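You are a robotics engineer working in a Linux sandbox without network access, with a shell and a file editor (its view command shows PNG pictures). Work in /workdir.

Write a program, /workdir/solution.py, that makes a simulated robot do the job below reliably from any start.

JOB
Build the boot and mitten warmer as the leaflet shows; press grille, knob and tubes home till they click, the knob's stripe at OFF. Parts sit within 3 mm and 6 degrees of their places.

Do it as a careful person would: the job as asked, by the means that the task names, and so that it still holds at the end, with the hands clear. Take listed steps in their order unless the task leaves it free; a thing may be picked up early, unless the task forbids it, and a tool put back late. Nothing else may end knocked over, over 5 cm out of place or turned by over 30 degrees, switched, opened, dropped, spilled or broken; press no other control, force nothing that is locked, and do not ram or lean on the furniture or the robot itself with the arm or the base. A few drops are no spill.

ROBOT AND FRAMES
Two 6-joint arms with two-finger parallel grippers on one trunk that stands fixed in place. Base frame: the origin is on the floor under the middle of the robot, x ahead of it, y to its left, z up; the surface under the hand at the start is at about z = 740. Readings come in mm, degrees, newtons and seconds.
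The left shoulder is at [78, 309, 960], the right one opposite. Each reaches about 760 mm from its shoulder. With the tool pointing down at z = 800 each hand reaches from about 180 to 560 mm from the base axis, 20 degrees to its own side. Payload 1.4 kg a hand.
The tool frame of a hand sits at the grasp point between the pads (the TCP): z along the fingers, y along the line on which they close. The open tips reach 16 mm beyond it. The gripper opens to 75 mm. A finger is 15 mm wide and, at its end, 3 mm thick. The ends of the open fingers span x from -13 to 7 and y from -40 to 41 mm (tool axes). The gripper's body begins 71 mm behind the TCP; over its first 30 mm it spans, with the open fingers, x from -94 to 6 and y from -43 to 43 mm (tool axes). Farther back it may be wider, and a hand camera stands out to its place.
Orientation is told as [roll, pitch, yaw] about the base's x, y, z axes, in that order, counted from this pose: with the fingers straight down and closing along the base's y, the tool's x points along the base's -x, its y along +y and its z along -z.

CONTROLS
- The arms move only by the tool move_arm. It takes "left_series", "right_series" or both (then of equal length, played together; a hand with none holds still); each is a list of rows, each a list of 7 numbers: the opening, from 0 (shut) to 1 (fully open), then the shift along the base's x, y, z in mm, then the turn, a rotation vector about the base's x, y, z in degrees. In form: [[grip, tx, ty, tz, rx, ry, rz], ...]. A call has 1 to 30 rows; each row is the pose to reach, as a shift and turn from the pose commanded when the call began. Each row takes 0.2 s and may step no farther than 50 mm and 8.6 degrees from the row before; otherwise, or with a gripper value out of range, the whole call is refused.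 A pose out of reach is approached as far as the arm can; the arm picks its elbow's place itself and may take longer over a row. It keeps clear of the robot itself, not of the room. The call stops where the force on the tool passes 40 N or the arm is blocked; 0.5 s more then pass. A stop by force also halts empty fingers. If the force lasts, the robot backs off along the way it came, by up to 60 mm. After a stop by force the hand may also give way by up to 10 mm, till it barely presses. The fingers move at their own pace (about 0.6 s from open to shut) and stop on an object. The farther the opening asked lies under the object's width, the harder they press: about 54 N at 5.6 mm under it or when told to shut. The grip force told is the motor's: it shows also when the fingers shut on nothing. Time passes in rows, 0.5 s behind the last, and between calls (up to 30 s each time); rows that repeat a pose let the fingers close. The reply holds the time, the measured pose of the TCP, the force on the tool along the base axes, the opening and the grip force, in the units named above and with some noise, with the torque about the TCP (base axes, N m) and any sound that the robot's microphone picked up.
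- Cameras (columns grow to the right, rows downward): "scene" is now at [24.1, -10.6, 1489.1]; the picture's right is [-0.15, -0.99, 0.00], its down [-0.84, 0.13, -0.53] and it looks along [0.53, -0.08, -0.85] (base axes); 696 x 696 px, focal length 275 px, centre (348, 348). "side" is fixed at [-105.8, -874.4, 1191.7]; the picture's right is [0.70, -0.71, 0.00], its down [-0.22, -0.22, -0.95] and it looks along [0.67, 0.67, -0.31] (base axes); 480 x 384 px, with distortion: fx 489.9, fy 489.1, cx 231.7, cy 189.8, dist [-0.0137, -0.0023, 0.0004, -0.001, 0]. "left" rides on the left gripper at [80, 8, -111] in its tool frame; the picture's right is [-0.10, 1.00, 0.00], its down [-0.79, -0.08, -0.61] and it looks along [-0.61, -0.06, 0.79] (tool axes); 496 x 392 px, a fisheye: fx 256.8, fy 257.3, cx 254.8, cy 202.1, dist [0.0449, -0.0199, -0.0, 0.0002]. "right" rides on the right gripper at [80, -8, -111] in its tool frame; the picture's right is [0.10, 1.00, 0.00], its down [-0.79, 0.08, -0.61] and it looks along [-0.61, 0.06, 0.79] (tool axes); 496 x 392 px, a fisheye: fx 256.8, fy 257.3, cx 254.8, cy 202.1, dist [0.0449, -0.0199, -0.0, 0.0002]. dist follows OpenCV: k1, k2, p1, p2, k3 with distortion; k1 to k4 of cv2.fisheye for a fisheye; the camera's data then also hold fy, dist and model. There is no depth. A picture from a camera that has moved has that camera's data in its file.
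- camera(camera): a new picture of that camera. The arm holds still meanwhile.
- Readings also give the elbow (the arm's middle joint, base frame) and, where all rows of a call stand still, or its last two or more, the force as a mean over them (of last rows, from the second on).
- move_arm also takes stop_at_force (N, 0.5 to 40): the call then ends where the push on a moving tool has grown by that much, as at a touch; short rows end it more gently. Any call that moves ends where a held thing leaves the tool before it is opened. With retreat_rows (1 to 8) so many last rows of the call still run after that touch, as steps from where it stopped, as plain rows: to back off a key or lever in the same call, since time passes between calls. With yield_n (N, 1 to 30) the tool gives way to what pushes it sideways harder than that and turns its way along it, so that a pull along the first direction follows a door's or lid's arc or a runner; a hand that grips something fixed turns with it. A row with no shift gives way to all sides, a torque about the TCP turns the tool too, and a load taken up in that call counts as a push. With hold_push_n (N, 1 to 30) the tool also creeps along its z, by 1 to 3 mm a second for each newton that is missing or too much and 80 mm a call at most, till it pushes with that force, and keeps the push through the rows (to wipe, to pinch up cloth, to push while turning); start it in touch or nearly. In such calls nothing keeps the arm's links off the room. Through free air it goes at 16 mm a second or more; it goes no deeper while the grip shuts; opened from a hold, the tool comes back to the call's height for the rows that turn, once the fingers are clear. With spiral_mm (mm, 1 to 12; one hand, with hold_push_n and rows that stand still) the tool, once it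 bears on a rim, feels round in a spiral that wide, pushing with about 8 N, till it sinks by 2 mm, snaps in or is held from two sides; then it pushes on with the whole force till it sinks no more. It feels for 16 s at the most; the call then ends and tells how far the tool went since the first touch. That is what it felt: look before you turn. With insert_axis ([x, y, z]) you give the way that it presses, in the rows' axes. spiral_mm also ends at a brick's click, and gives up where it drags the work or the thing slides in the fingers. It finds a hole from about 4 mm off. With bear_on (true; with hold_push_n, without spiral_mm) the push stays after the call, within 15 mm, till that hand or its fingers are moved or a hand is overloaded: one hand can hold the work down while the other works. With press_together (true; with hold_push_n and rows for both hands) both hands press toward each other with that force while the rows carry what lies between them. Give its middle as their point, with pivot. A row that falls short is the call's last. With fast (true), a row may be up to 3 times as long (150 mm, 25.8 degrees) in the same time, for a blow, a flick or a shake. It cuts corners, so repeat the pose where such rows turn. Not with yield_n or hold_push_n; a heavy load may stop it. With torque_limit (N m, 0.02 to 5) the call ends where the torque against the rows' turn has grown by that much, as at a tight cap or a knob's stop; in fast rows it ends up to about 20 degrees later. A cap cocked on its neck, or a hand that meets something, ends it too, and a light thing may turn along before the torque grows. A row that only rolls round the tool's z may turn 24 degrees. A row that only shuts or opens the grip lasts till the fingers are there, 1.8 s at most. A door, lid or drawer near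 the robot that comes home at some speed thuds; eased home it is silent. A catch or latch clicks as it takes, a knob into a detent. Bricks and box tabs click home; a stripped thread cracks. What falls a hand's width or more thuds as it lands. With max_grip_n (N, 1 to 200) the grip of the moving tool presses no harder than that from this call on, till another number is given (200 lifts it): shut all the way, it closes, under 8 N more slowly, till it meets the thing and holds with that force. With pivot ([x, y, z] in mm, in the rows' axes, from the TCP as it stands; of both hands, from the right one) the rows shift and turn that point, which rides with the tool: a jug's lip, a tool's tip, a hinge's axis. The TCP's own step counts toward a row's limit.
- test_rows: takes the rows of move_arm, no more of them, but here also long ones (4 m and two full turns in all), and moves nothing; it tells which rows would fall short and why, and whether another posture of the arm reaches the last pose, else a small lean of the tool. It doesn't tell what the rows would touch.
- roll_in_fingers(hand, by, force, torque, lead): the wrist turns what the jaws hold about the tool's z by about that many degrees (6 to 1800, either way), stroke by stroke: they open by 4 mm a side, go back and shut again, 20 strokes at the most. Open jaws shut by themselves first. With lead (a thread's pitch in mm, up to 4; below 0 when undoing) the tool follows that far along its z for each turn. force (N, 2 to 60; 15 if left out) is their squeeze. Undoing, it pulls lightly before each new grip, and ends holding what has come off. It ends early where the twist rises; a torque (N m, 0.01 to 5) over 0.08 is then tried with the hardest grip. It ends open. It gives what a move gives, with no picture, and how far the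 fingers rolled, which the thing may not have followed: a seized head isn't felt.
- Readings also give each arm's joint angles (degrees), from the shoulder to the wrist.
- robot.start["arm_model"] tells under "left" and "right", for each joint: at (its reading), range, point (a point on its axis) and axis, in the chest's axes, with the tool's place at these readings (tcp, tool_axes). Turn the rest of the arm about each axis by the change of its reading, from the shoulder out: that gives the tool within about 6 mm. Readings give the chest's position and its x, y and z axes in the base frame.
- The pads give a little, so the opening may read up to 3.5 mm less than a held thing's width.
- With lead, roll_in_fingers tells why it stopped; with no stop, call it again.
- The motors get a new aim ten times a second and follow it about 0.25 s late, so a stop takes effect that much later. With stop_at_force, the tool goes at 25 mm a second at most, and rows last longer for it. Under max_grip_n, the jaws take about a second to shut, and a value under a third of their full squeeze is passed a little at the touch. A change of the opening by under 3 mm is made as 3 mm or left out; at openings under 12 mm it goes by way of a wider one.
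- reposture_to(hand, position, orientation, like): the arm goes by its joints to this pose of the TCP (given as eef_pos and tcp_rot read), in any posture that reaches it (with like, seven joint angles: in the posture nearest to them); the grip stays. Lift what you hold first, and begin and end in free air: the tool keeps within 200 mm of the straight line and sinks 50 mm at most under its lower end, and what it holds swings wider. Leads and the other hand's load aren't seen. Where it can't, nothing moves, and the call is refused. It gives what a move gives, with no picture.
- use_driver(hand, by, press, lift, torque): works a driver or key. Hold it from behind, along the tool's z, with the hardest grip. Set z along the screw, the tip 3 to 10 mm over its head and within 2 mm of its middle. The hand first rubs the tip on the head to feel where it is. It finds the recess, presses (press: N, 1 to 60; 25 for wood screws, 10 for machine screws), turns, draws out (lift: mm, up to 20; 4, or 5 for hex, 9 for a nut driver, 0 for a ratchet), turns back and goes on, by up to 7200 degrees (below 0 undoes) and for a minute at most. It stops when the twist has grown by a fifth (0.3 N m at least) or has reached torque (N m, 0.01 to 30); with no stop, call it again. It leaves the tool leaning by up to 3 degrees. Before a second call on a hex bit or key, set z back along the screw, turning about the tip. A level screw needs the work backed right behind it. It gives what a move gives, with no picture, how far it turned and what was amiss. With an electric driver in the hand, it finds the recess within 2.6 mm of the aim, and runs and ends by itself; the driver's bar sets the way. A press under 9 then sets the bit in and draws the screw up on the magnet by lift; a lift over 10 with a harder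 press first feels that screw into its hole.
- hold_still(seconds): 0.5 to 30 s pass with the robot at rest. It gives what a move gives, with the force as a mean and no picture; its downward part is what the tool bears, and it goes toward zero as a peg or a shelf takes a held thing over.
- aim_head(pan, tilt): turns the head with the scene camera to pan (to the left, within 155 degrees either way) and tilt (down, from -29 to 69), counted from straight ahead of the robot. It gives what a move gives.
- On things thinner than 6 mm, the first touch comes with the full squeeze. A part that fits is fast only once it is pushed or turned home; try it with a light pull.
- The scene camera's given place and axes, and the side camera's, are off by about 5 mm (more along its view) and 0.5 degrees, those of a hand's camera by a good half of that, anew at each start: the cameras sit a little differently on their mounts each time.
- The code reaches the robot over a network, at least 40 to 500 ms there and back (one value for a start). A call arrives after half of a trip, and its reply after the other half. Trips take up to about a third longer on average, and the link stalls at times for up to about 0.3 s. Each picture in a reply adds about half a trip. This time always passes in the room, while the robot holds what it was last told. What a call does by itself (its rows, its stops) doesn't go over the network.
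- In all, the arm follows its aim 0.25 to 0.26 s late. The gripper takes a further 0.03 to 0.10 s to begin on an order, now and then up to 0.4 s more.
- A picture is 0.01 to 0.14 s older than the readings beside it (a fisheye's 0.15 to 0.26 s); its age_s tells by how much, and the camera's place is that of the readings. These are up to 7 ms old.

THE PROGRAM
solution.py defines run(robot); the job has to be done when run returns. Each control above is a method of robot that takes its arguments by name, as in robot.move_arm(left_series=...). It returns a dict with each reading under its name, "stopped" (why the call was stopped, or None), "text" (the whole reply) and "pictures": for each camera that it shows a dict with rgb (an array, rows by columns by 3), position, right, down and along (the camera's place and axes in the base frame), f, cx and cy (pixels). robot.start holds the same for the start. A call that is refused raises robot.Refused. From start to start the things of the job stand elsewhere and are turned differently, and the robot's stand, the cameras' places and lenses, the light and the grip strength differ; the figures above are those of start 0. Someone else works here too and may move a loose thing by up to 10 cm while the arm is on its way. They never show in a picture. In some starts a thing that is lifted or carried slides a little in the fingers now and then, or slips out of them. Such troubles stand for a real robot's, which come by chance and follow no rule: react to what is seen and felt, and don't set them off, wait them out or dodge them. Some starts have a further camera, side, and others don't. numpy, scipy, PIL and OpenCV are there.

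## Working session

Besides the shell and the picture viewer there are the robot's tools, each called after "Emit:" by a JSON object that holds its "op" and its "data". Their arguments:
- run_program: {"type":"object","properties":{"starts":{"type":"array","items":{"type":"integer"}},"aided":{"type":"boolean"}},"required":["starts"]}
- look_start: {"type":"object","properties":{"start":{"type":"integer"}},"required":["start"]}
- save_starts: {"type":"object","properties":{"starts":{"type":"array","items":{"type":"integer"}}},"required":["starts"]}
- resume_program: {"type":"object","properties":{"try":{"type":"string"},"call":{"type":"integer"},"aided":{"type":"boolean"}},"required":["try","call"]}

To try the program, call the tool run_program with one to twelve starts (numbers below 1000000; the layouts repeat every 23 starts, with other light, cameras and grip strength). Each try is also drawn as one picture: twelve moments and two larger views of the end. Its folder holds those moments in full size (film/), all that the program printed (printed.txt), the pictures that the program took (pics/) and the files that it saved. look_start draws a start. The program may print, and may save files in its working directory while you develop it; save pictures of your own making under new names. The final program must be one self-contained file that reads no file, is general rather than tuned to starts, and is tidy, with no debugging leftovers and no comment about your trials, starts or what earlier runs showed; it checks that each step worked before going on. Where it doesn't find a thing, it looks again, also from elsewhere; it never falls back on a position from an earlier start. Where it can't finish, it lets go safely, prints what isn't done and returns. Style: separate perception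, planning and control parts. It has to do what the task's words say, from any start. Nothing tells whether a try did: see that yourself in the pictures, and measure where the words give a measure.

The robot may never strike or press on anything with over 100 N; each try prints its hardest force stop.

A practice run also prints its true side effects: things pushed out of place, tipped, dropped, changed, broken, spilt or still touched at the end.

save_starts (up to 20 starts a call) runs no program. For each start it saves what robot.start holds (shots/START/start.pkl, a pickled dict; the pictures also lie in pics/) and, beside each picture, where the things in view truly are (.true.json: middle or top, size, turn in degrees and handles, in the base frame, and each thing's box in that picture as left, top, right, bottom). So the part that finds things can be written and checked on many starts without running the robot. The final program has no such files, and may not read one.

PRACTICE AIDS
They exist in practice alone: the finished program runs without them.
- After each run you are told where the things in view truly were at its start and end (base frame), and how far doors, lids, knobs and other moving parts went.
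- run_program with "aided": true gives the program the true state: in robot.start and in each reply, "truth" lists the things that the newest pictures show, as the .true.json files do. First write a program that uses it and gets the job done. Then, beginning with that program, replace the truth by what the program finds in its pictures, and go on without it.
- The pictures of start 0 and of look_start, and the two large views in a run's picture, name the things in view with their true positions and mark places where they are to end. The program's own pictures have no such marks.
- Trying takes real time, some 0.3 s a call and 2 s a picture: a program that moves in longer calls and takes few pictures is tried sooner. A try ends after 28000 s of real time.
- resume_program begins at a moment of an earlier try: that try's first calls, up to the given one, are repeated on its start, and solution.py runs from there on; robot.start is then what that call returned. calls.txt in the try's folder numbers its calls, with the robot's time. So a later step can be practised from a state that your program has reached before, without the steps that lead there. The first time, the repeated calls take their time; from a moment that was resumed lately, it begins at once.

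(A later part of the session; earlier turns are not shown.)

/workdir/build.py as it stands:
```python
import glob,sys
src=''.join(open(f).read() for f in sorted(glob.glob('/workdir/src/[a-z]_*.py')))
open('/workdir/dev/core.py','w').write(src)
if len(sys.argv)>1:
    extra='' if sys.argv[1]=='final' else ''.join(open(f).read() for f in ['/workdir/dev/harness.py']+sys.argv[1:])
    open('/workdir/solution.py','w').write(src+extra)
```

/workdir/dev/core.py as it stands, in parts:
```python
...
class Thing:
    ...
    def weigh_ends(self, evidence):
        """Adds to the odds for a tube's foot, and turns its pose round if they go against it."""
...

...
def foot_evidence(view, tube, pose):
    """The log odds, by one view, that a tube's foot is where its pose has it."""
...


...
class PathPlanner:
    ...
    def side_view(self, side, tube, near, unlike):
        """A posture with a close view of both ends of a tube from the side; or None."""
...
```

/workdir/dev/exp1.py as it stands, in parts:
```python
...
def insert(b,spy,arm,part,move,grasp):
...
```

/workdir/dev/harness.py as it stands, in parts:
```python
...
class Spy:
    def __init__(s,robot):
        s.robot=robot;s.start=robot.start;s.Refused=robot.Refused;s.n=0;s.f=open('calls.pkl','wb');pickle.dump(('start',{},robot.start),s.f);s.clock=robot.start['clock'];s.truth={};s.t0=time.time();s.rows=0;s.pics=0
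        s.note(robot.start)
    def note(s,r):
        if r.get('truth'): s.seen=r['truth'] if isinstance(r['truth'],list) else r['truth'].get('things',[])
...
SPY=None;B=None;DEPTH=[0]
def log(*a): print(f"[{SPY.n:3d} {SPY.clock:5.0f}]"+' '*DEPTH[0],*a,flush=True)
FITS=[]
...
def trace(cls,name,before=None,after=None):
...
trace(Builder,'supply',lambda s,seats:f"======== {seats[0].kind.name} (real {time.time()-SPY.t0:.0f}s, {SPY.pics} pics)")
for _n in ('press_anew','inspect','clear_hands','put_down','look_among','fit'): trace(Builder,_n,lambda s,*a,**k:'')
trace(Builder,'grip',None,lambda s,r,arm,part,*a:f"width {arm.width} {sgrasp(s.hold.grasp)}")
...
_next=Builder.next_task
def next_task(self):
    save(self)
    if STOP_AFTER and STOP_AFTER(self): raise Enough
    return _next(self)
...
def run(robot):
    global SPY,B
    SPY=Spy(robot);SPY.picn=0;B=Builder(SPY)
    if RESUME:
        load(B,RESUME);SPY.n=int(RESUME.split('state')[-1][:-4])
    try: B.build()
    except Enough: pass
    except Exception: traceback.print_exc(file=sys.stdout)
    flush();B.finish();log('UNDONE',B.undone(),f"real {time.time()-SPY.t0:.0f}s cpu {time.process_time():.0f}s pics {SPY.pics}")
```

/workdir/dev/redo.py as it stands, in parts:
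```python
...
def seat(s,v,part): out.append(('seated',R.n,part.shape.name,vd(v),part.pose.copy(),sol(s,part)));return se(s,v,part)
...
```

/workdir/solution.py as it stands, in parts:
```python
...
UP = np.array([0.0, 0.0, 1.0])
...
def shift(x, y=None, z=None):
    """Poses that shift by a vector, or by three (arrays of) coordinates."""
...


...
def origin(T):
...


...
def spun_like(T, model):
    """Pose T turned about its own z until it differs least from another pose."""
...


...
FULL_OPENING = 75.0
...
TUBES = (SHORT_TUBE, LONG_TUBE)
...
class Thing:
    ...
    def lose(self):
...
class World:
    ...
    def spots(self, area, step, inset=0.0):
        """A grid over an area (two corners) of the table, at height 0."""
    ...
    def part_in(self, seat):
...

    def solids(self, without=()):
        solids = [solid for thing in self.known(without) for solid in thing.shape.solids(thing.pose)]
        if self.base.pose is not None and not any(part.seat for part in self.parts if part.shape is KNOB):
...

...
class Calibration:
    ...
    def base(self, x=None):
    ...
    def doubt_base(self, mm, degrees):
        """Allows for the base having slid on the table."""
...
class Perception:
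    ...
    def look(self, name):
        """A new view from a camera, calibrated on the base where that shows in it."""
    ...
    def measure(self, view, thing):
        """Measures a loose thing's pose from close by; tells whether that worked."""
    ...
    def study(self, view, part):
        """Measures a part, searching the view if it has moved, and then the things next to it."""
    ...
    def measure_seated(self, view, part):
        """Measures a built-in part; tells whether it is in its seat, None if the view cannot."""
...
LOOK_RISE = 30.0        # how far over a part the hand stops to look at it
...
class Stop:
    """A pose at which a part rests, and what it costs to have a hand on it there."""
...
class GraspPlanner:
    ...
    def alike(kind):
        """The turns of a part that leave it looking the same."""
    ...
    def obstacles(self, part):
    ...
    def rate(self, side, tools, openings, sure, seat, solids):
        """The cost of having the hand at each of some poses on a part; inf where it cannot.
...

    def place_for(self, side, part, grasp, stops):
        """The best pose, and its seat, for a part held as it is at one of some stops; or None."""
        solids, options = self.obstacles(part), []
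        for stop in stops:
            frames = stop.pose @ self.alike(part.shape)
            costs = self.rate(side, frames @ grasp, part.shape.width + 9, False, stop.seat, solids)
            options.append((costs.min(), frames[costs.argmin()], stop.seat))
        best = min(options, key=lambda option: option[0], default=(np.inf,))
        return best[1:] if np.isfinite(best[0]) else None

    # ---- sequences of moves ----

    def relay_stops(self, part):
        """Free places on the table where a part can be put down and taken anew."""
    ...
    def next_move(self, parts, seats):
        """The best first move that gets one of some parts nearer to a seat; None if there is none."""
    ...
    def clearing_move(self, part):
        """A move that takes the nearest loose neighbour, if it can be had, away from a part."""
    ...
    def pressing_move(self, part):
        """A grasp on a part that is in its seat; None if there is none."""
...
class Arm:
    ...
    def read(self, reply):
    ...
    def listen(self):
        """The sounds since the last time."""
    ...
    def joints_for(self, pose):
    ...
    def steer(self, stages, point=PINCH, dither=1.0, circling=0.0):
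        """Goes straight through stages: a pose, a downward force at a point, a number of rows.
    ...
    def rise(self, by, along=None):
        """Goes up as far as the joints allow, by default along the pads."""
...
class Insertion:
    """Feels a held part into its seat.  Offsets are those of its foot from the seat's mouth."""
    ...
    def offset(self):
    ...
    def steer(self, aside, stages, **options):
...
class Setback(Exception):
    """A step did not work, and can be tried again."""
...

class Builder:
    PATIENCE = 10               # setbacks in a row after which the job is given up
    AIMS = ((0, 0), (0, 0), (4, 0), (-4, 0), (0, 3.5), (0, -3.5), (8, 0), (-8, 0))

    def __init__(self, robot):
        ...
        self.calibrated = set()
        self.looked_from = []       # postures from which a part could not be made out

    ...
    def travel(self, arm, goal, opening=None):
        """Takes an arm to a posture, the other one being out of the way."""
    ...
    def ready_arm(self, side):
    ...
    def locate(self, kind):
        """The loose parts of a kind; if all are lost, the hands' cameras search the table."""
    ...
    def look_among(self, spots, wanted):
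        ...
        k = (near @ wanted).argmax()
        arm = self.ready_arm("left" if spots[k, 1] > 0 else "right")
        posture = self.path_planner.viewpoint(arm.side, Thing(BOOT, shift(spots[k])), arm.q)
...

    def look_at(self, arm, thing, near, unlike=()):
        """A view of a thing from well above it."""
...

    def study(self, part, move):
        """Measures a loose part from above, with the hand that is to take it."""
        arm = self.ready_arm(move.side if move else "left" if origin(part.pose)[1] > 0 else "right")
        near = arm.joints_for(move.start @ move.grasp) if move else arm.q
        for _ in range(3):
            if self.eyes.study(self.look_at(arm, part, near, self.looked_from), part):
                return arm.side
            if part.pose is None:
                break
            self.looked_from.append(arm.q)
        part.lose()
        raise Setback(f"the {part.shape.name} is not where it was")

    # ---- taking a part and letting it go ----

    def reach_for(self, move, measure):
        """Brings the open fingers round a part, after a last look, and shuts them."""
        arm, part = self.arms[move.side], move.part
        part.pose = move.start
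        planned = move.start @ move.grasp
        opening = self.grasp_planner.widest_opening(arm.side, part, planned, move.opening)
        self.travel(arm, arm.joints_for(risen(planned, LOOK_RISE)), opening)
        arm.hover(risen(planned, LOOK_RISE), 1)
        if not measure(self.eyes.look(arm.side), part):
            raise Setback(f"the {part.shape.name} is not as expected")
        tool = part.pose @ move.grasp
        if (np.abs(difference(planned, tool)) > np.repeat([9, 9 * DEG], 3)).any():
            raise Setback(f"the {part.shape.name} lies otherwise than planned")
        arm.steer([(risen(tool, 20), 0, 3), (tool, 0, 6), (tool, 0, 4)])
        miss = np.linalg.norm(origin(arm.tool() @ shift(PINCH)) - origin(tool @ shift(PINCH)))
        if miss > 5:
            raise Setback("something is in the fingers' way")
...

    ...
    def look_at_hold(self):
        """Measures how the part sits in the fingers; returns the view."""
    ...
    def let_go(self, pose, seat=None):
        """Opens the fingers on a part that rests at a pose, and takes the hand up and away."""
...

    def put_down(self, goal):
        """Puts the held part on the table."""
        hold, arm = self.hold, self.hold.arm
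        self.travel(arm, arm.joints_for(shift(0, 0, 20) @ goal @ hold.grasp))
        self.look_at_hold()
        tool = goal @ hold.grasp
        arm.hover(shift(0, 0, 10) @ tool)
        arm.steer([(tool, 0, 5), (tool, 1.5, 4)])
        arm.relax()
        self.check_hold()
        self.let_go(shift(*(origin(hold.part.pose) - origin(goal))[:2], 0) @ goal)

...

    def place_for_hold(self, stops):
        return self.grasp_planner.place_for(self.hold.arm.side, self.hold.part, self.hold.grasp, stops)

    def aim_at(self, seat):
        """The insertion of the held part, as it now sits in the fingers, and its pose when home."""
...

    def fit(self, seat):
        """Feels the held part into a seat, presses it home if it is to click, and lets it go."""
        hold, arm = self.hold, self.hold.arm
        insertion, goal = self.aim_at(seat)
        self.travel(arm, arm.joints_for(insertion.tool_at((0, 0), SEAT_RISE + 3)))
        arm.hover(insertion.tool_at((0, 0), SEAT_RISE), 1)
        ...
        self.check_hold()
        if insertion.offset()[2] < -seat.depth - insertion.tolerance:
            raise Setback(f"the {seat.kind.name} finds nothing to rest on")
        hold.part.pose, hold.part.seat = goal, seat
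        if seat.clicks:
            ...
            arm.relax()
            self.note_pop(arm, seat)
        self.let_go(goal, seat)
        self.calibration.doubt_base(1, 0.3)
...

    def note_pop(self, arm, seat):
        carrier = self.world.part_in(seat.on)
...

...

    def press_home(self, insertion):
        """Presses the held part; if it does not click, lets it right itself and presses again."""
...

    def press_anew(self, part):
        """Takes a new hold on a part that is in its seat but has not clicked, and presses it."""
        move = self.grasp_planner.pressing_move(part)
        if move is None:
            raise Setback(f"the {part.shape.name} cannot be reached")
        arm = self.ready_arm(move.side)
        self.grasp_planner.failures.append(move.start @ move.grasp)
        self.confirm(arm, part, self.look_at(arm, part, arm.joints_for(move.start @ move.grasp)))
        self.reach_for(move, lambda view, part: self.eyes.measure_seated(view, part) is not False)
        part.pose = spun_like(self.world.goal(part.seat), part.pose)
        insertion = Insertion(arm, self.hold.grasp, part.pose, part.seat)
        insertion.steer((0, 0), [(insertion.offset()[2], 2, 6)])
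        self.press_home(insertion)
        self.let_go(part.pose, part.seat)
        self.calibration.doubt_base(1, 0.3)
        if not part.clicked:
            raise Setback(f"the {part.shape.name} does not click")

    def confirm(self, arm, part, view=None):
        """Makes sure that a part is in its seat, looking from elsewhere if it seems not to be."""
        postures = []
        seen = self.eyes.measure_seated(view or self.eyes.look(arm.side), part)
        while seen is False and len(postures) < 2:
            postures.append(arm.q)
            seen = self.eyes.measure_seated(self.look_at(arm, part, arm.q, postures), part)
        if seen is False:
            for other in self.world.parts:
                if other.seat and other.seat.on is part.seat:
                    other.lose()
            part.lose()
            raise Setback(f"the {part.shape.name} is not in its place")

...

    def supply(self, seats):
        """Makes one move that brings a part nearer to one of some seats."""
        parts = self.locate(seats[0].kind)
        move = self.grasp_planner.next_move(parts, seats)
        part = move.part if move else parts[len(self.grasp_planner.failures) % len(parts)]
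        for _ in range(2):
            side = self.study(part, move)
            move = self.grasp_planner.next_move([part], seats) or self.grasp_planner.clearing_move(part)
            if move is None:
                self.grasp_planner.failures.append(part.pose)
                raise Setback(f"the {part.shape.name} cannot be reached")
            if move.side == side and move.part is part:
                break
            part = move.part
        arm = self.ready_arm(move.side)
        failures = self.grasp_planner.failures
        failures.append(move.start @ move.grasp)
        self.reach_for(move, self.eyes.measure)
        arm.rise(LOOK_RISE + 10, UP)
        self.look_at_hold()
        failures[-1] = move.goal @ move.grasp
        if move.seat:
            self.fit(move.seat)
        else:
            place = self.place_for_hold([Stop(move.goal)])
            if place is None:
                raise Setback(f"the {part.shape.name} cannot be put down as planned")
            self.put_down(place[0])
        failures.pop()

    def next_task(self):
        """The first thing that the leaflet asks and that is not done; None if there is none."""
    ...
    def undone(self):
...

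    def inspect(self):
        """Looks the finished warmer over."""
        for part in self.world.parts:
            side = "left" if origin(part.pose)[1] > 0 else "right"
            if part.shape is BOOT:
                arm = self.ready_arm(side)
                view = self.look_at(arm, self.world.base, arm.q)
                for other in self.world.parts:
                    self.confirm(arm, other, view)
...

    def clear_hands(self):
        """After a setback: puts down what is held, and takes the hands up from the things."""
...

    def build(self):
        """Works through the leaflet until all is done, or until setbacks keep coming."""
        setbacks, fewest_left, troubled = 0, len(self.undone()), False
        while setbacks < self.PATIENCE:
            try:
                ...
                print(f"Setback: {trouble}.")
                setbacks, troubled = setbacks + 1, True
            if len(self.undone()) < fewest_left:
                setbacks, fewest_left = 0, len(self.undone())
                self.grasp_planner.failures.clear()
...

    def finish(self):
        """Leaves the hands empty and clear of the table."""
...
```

```bash
cd /workdir && cat > dev/ed.py <<'EOF'
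def sub(f,a,b,n=1):
    f=f if '/' in f else [x for x in __import__('glob').glob('/workdir/src/*.py') if x.split('/')[-1].startswith(f)][0]
    s=open(f).read();assert s.count(a)>=1,(f,a);assert n==0 or s.count(a)==n,(f,a,s.count(a));open(f,'w').write(s.replace(a,b))
def cut(f,a,b,new):
    """replace from the start of a up to (not including) b"""
    f=f if '/' in f else [x for x in __import__('glob').glob('/workdir/src/*.py') if x.split('/')[-1].startswith(f)][0]
    s=open(f).read();assert s.count(a)==1,(f,a,s.count(a));i=s.index(a);j=s.index(b,i+len(a)) if b else len(s);open(f,'w').write(s[:i]+new+s[j:])
EOF
python - <<'EOF'
import sys;sys.path.insert(0,'/workdir/dev')
from ed import *
cut('i','    def study(self, part, move):','    # ---- taking a part and letting','''    def study(self, part, move):
        """Measures a loose part from above, with the hand that is to take it; tells which."""
        arm = self.ready_arm(move.side if move else side_of(part.pose))
        near = arm.joints_for(move.start @ move.grasp) if move else arm.q
        for _ in range(3):
            view = self.look_at(arm, part, near, self.looked_from)
            if self.eyes.study(view, part):
                if part.shape in TUBES and part.foot_odds < self.SURE_ODDS:
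                    self.find_foot(arm, part, view)
                return arm.side
            if part.pose is None:
                break
            self.looked_from.append(arm.q)
        part.lose()
        raise Setback(f"the {part.shape.name} is not where it was")

    def find_foot(self, arm, tube, view):
        """Looks at a tube from close by until it is clear which end is its foot."""
        tube.weigh_ends(0.5 * foot_evidence(view, tube.shape, tube.pose))
        postures = []
        while tube.foot_odds < self.SURE_ODDS and len(postures) < 4:
            postures.append(self.path_planner.side_view(arm.side, tube, arm.q, postures))
            if postures[-1] is None:
                return
            self.travel(arm, postures[-1], FULL_OPENING)
            view = self.eyes.look(arm.side)
            if not self.eyes.study(view, tube):
                raise Setback(f"the {tube.shape.name} is not where it was")
            tube.weigh_ends(foot_evidence(view, tube.shape, tube.pose))

''')
sub('i','''class Builder:
''','''def side_of(pose):
    return "left" if origin(pose)[1] > 0 else "right"


class Builder:
''')
sub('i','''    AIMS = (''','''    SURE_ODDS = 8.0
    AIMS = (''')
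sub('i','''        self.looked_from = []  ''','''        self.setbacks = 0           # since the last progress
        self.looked_from = []  ''')
cut('i','    def press_anew(self, part):','    def confirm(','''    def press_anew(self, part):
        """Takes a new hold on a part that is in its seat but has not clicked, and presses it.

        A tube that does not click even so may be upside down, and is taken out again.
        """
        move = self.grasp_planner.pressing_move(part)
        if move is None:
            raise Setback(f"the {part.shape.name} cannot be reached")
        arm = self.ready_arm(move.side)
        self.grasp_planner.failures.append(move.start @ move.grasp)
        self.confirm(arm, part, self.look_at(arm, part, arm.joints_for(move.start @ move.grasp)))
        self.reach_for(move)
        part.pose = spun_like(self.world.goal(part.seat), part.pose)
        insertion = Insertion(arm, self.hold.grasp, part.pose, part.seat)
        insertion.steer((0, 0), [(insertion.offset()[2], 2, 6)])
        self.press_home(insertion)
        self.let_go(part.pose, part.seat)
        self.calibration.doubt_base(1, 0.3)
        if not part.clicked:
            move = part.shape in TUBES and self.grasp_planner.next_move([part], [])
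            if move and not self.world.riders(part):
                self.carry(move)
                part.weigh_ends(-part.foot_odds - 3)
            raise Setback(f"the {part.shape.name} does not click")

''')
sub('i','''            for other in self.world.parts:
                if other.seat and other.seat.on is part.seat:
                    other.lose()
            part.lose()
''','''            for lost in self.world.riders(part) + [part]:
                lost.lose()
''')
sub('c','''    def solids(self, without=()):''','''    def riders(self, carrier):
        return [part for part in self.parts if part.seat and part.seat.on is carrier.seat]

    def solids(self, without=()):''')
sub('i','def reach_for(self, move, measure):','def reach_for(self, move):')
sub('i','''        if not measure(self.eyes.look(arm.side), part):
''','''        measure = self.eyes.measure_seated if part.seat else self.eyes.measure
        if measure(self.eyes.look(arm.side), part) is False:
''')
cut('i','    def supply(self, seats):','    def next_task(','''    def supply(self, seats):
        """Makes one move that brings a part nearer to one of some seats."""
        planner, parts = self.grasp_planner, self.locate(seats[0].kind)
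        move = planner.next_move(parts, seats)
        part = move.part if move else parts[self.setbacks % len(parts)]
        for _ in range(2):
            side = self.study(part, move)
            move = planner.next_move([part], seats) or planner.clearing_move(part)
            if move is None:
                raise Setback(f"the {part.shape.name} cannot be reached")
            if move.side == side and move.part is part:
                break
            part = move.part
        self.carry(move)

    def carry(self, move):
        """Takes a part, and fits it or puts it down; the planner will shun what fails."""
        arm, part, failures = self.ready_arm(move.side), move.part, self.grasp_planner.failures
        failures.append(move.start @ move.grasp)
        self.reach_for(move)
        part.seat = None
        arm.rise(LOOK_RISE + 10, UP)
        self.look_at_hold()
        failures[-1] = move.goal @ move.grasp
        if move.seat:
            self.fit(move.seat)
        else:
            self.put_down([Stop(move.goal)])
        failures.pop()

''')
cut('i','    def put_down(self, goal):','        self.travel(arm, arm.joints_for(shift(0, 0, 20)','''    def place_among(self, stops):
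        """The best pose at one of some stops for the held part, as it now sits in the fingers."""
        hold = self.hold
        pose = self.grasp_planner.place_for(hold.arm.side, hold.part, hold.grasp, stops)
        if pose is None:
            raise Setback(f"the {hold.part.shape.name} cannot be placed as it is held")
        return pose

    def put_down(self, stops):
        """Puts the held part on the table at one of some stops."""
        hold, arm, goal = self.hold, self.hold.arm, self.place_among(stops)
''')
cut('i','    def place_for_hold(self, stops):','    def fit(self, seat):','')
sub('i','''        insertion, goal = self.aim_at(seat)
''','''        goal = self.place_among([Stop(self.world.goal(seat), seat)])
        insertion = Insertion(arm, hold.grasp, goal, seat)
''')
sub('i','''            self.look_at_hold()
            place = self.place_for_hold(self.grasp_planner.relay_stops(self.hold.part))
            if place is None:
                raise Setback("no place to put the part down")
            self.put_down(place[0])
''','''            self.look_at_hold()
            self.put_down(self.grasp_planner.relay_stops(self.hold.part))
''')
cut('g','    def place_for(self','    # ---- sequences of moves','''    def place_for(self, side, part, grasp, stops):
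        """The best pose for a part, held as it is, at one of some stops; or None."""
        solids, best = self.obstacles(part), (np.inf, None)
        for stop in stops:
            frames = stop.pose @ self.alike(part.shape)
            costs = self.rate(side, frames @ grasp, part.shape.width + 9, False, stop.seat, solids)
            best = min(best, (costs.min(), frames[costs.argmin()]), key=lambda option: option[0])
        return best[1]

''')
sub('i','''        if insertion.offset()[2] < -seat.depth - insertion.tolerance:
''','''        if insertion.offset()[2] < -seat.depth - insertion.tolerance:
            self.doubt_carrier(seat)
''')
cut('i','    def note_pop(self, arm, seat):','    def press_home(','''    def doubt_carrier(self, seat):
        """Has the tube that carries a seat, if there is one, looked at and pressed again."""
        carrier = self.world.part_in(seat.on)
        if carrier:
            carrier.clicked = False

    def check_carrier(self, view, seat):
        carrier = self.world.part_in(seat.on)
        if carrier and "pop" in self.hold.arm.listen():
            self.doubt_carrier(seat)
            raise Setback("a tube has come loose")
        if carrier and self.eyes.measure_seated(view, carrier) is False:
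            carrier.pose = spun_like(self.world.goal(carrier.seat), carrier.pose)

''')
sub('i','''            self.note_pop(arm, seat)
''','''            if "pop" in arm.listen():
                self.doubt_carrier(seat)
''')
cut('i','    def inspect(self):','    def clear_hands(','''    def inspect(self):
        """Looks the finished warmer over."""
        arm = self.ready_arm(side_of(self.world.base.pose))
        view = self.look_at(arm, self.world.base, arm.q)
        for part in self.world.parts:
            self.confirm(arm, part, view)

''')
sub('i','''        setbacks, fewest_left, troubled = 0, len(self.undone()), False
        while setbacks < self.PATIENCE:''','''        fewest_left, troubled = len(self.undone()), False
        while self.setbacks < self.PATIENCE:''')
sub('i',"setbacks, troubled = setbacks + 1, True","self.setbacks, troubled = self.setbacks + 1, True")
sub('i',"                setbacks, fewest_left = 0,","                self.setbacks, fewest_left = 0,")
sub('i','''self.ready_arm("left" if spots[k, 1] > 0 else "right")''','''self.ready_arm(side_of(shift(spots[k])))''')
h='/workdir/dev/harness.py'
sub(h,'''def log(*a): print(f"[{SPY.n:3d} {SPY.clock:5.0f}]"+' '*DEPTH[0],*a,flush=True)''','''LOGF=open('log.txt','w');_print=print
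def log(*a): _print(f"[{SPY.n:3d} {SPY.clock:5.0f}]"+' '*DEPTH[0],*a,flush=True,file=LOGF)
def print(*a,**k): log(*a);_print(f"[{SPY.n} {SPY.clock:.0f}s]",*a,flush=True)''')
sub(h,"except Exception: traceback.print_exc(file=sys.stdout)","except Exception: print(traceback.format_exc())")
sub(h,"B.finish();log('UNDONE'","B.finish();print('UNDONE'")
sub(h,"for _n in ('press_anew',","trace(Builder,'find_foot',lambda s,*a:'',lambda s,r,arm,t,v:f'odds {t.foot_odds:.1f} axis {t.pose[:3,2].round(1)}')\ntrace(Thing,'weigh_ends',None,lambda s,r,e:f'{e:.1f}')\nfor _n in ('press_anew',")
sub(h,"        s.note(robot.start)\n","        s.note(robot.start)\n")
EOF
python build.py dev/full.py && python -c "
import ast;ast.parse(open('/workdir/solution.py').read())" && python -m pyflakes solution.py 2>/dev/null | head; head -c 600 runs/017_start4/calls.txt; ls runs/017_start4 | head -20; ls runs/017_start4/state*
```

```text
1 2.3 s move_arm
2 4.8 s move_arm
3 5.1 s camera
4 15.9 s move_arm
5 16.3 s camera
6 22.1 s move_arm
7 22.5 s camera
8 26.6 s move_arm
9 27.0 s camera
10 31.1 s move_arm
11 31.5 s camera
12 34.4 s move_arm
13 34.8 s camera
14 40.3 s move_arm
15 40.6 s camera
16 43.7 s move_arm
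17 45.8 s move_arm
18 46.1 s camera
19 49.8 s move_arm
20 51.2 s move_arm
21 53.3 s move_arm
22 53.6 s camera
23 56.5 s move_arm
24 58.5 s move_arm
25 59.0 s camera
26 61.8 s move_arm
27 65.0 s move_arm
28 68.5 s move_arm
29 70.3 s move_arm
30 71.6 s move_arm
31 73.3 s move_arm
32 73.8 s camera
33 78.1 s move_arm
34 78.5calls.pkl
calls.txt
film
film.png
pics
printed.txt
solution.py
state104.pkl
state125.pkl
state159.pkl
state185.pkl
state207.pkl
state230.pkl
state252.pkl
state277.pkl
state3.pkl
state302.pkl
state32.pkl
state328.pkl
state352.pkl
runs/017_start4/state104.pkl
runs/017_start4/state125.pkl
runs/017_start4/state159.pkl
runs/017_start4/state185.pkl
runs/017_start4/state207.pkl
runs/017_start4/state230.pkl
runs/017_start4/state252.pkl
runs/017_start4/state277.pkl
runs/017_start4/state3.pkl
runs/017_start4/state302.pkl
runs/017_start4/state32.pkl
runs/017_start4/state328.pkl
runs/017_start4/state352.pkl
runs/017_start4/state375.pkl
runs/017_start4/state52.pkl
runs/017_start4/state84.pkl
```

Emit:
{"op": "run_program", "data": {"starts": [4,13], "aided": true}}

```text
start 4: the program ran to its end; ended at 911 s after 381 calls; force stops 0; side effects: none; picture: runs/019_start4/film.png
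truly, at the start (base frame, mm): blower base middle [462.0, 6.0, 773.0], turned -180.0 degrees; fan impeller middle [487.0, 168.0, 753.0], turned 16.0 degrees; charcoal cartridge middle [390.0, -241.0, 760.0], turned 68.0 degrees; charcoal cartridge middle [376.0, -386.0, 760.0], turned 98.0 degrees; boot nozzle middle [506.0, -213.0, 780.0], turned 27.0 degrees; mitten nozzle middle [276.0, -208.0, 779.0], turned -160.0 degrees; mitten nozzle middle [531.0, -135.0, 779.0], turned 103.0 degrees; boot nozzle middle [334.0, -137.0, 774.0], turned 4.0 degrees; long air tube middle [480.0, 506.0, 756.0], turned -19.0 degrees; short air tube middle [569.0, 303.0, 762.0], turned 25.0 degrees; short air tube middle [420.0, 318.0, 756.0], turned 135.0 degrees; long air tube middle [506.0, 412.0, 768.0], turned 96.0 degrees; fan grille middle [329.0, 333.0, 750.0], turned 178.0 degrees; timer knob middle [378.0, -438.0, 749.0], turned 88.0 degrees; tube board middle [519.0, 352.0, 753.0], turned -108.0 degrees; nozzle rack middle [503.0, -312.0, 749.0], turned -92.0 degrees
truly, at the end (base frame, mm): blower base middle [462.0, 6.0, 773.0], turned -180.0 degrees; fan impeller middle [557.0, 41.0, 788.0], turned -30.0 degrees; charcoal cartridge middle [483.0, 40.0, 795.0], turned 84.0 degrees; charcoal cartridge middle [426.0, 40.0, 795.0], turned -22.0 degrees; boot nozzle middle [573.0, -31.0, 927.0], turned 42.0 degrees; mitten nozzle middle [426.0, -32.0, 886.0], turned 156.0 degrees; mitten nozzle middle [500.0, -32.0, 886.0], turned 51.0 degrees; boot nozzle middle [352.0, -32.0, 927.0], turned 132.0 degrees; long air tube middle [352.0, -32.0, 843.0], turned -15.0 degrees; short air tube middle [500.0, -32.0, 820.0], turned 11.0 degrees; short air tube middle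 [426.0, -32.0, 820.0], turned -166.0 degrees; long air tube middle [574.0, -31.0, 843.0], turned 18.0 degrees; fan grille middle [557.0, 41.0, 799.0], turned 104.0 degrees; timer knob middle [357.0, 40.0, 805.0], turned 180.0 degrees; tube board middle [519.0, 352.0, 753.0], turned -108.0 degrees; nozzle rack middle [503.0, -312.0, 749.0], turned -92.0 degrees
[260 610s] Setback: the long tube is not as expected.
[323 762s] Setback: no free way for the arm.
[381 911s] UNDONE [] real 1214s cpu 77s pics 98

start 13: the program ran to its end; ended at 901 s after 376 calls; force stops 0; side effects: none; picture: runs/019_start13/film.png
truly, at the start (base frame, mm): blower base middle [460.0, -50.0, 773.0], turned -90.0 degrees; fan impeller middle [397.0, 420.0, 753.0], turned 11.0 degrees; charcoal cartridge middle [346.0, -239.0, 760.0], turned 119.0 degrees; charcoal cartridge middle [321.0, -72.0, 760.0], turned 156.0 degrees; boot nozzle middle [580.0, -406.0, 774.0], turned 174.0 degrees; mitten nozzle middle [563.0, -482.0, 779.0], turned 136.0 degrees; mitten nozzle middle [357.0, -304.0, 779.0], turned 105.0 degrees; boot nozzle middle [520.0, -295.0, 774.0], turned 33.0 degrees; long air tube middle [583.0, 364.0, 756.0], turned -159.0 degrees; short air tube middle [593.0, 237.0, 756.0], turned 126.0 degrees; short air tube middle [576.0, 104.0, 756.0], turned -22.0 degrees; long air tube middle [512.0, 275.0, 768.0], turned 84.0 degrees; fan grille middle [411.0, 289.0, 750.0], turned 27.0 degrees; timer knob middle [335.0, -403.0, 749.0], turned -166.0 degrees; tube board middle [500.0, 270.0, 753.0], turned -90.0 degrees; nozzle rack middle [472.0, -409.0, 749.0], turned -88.0 degrees
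truly, at the end (base frame, mm): blower base middle [460.0, -50.0, 773.0], turned -90.0 degrees; fan impeller middle [426.0, 45.0, 788.0], turned -58.0 degrees; charcoal cartridge middle [426.0, -86.0, 795.0], turned 7.0 degrees; charcoal cartridge middle [426.0, -30.0, 795.0], turned -23.0 degrees; boot nozzle middle [498.0, -161.0, 927.0], turned -110.0 degrees; mitten nozzle middle [498.0, -14.0, 886.0], turned 159.0 degrees; mitten nozzle middle [498.0, -87.0, 886.0], turned 106.0 degrees; boot nozzle middle [497.0, 61.0, 927.0], turned 70.0 degrees; long air tube middle [498.0, 61.0, 843.0], turned -22.0 degrees; short air tube middle [498.0, -13.0, 820.0], turned 67.0 degrees; short air tube middle [498.0, -87.0, 820.0], turned -174.0 degrees; long air tube middle [498.0, -161.0, 843.0], turned -157.0 degrees; fan grille middle [426.0, 45.0, 799.0], turned -78.0 degrees; timer knob middle [426.0, -155.0, 805.0], turned -90.0 degrees; nozzle rack middle [472.0, -409.0, 749.0], turned -88.0 degrees
[376 901s] UNDONE [] real 1169s cpu 59s pics 96
```

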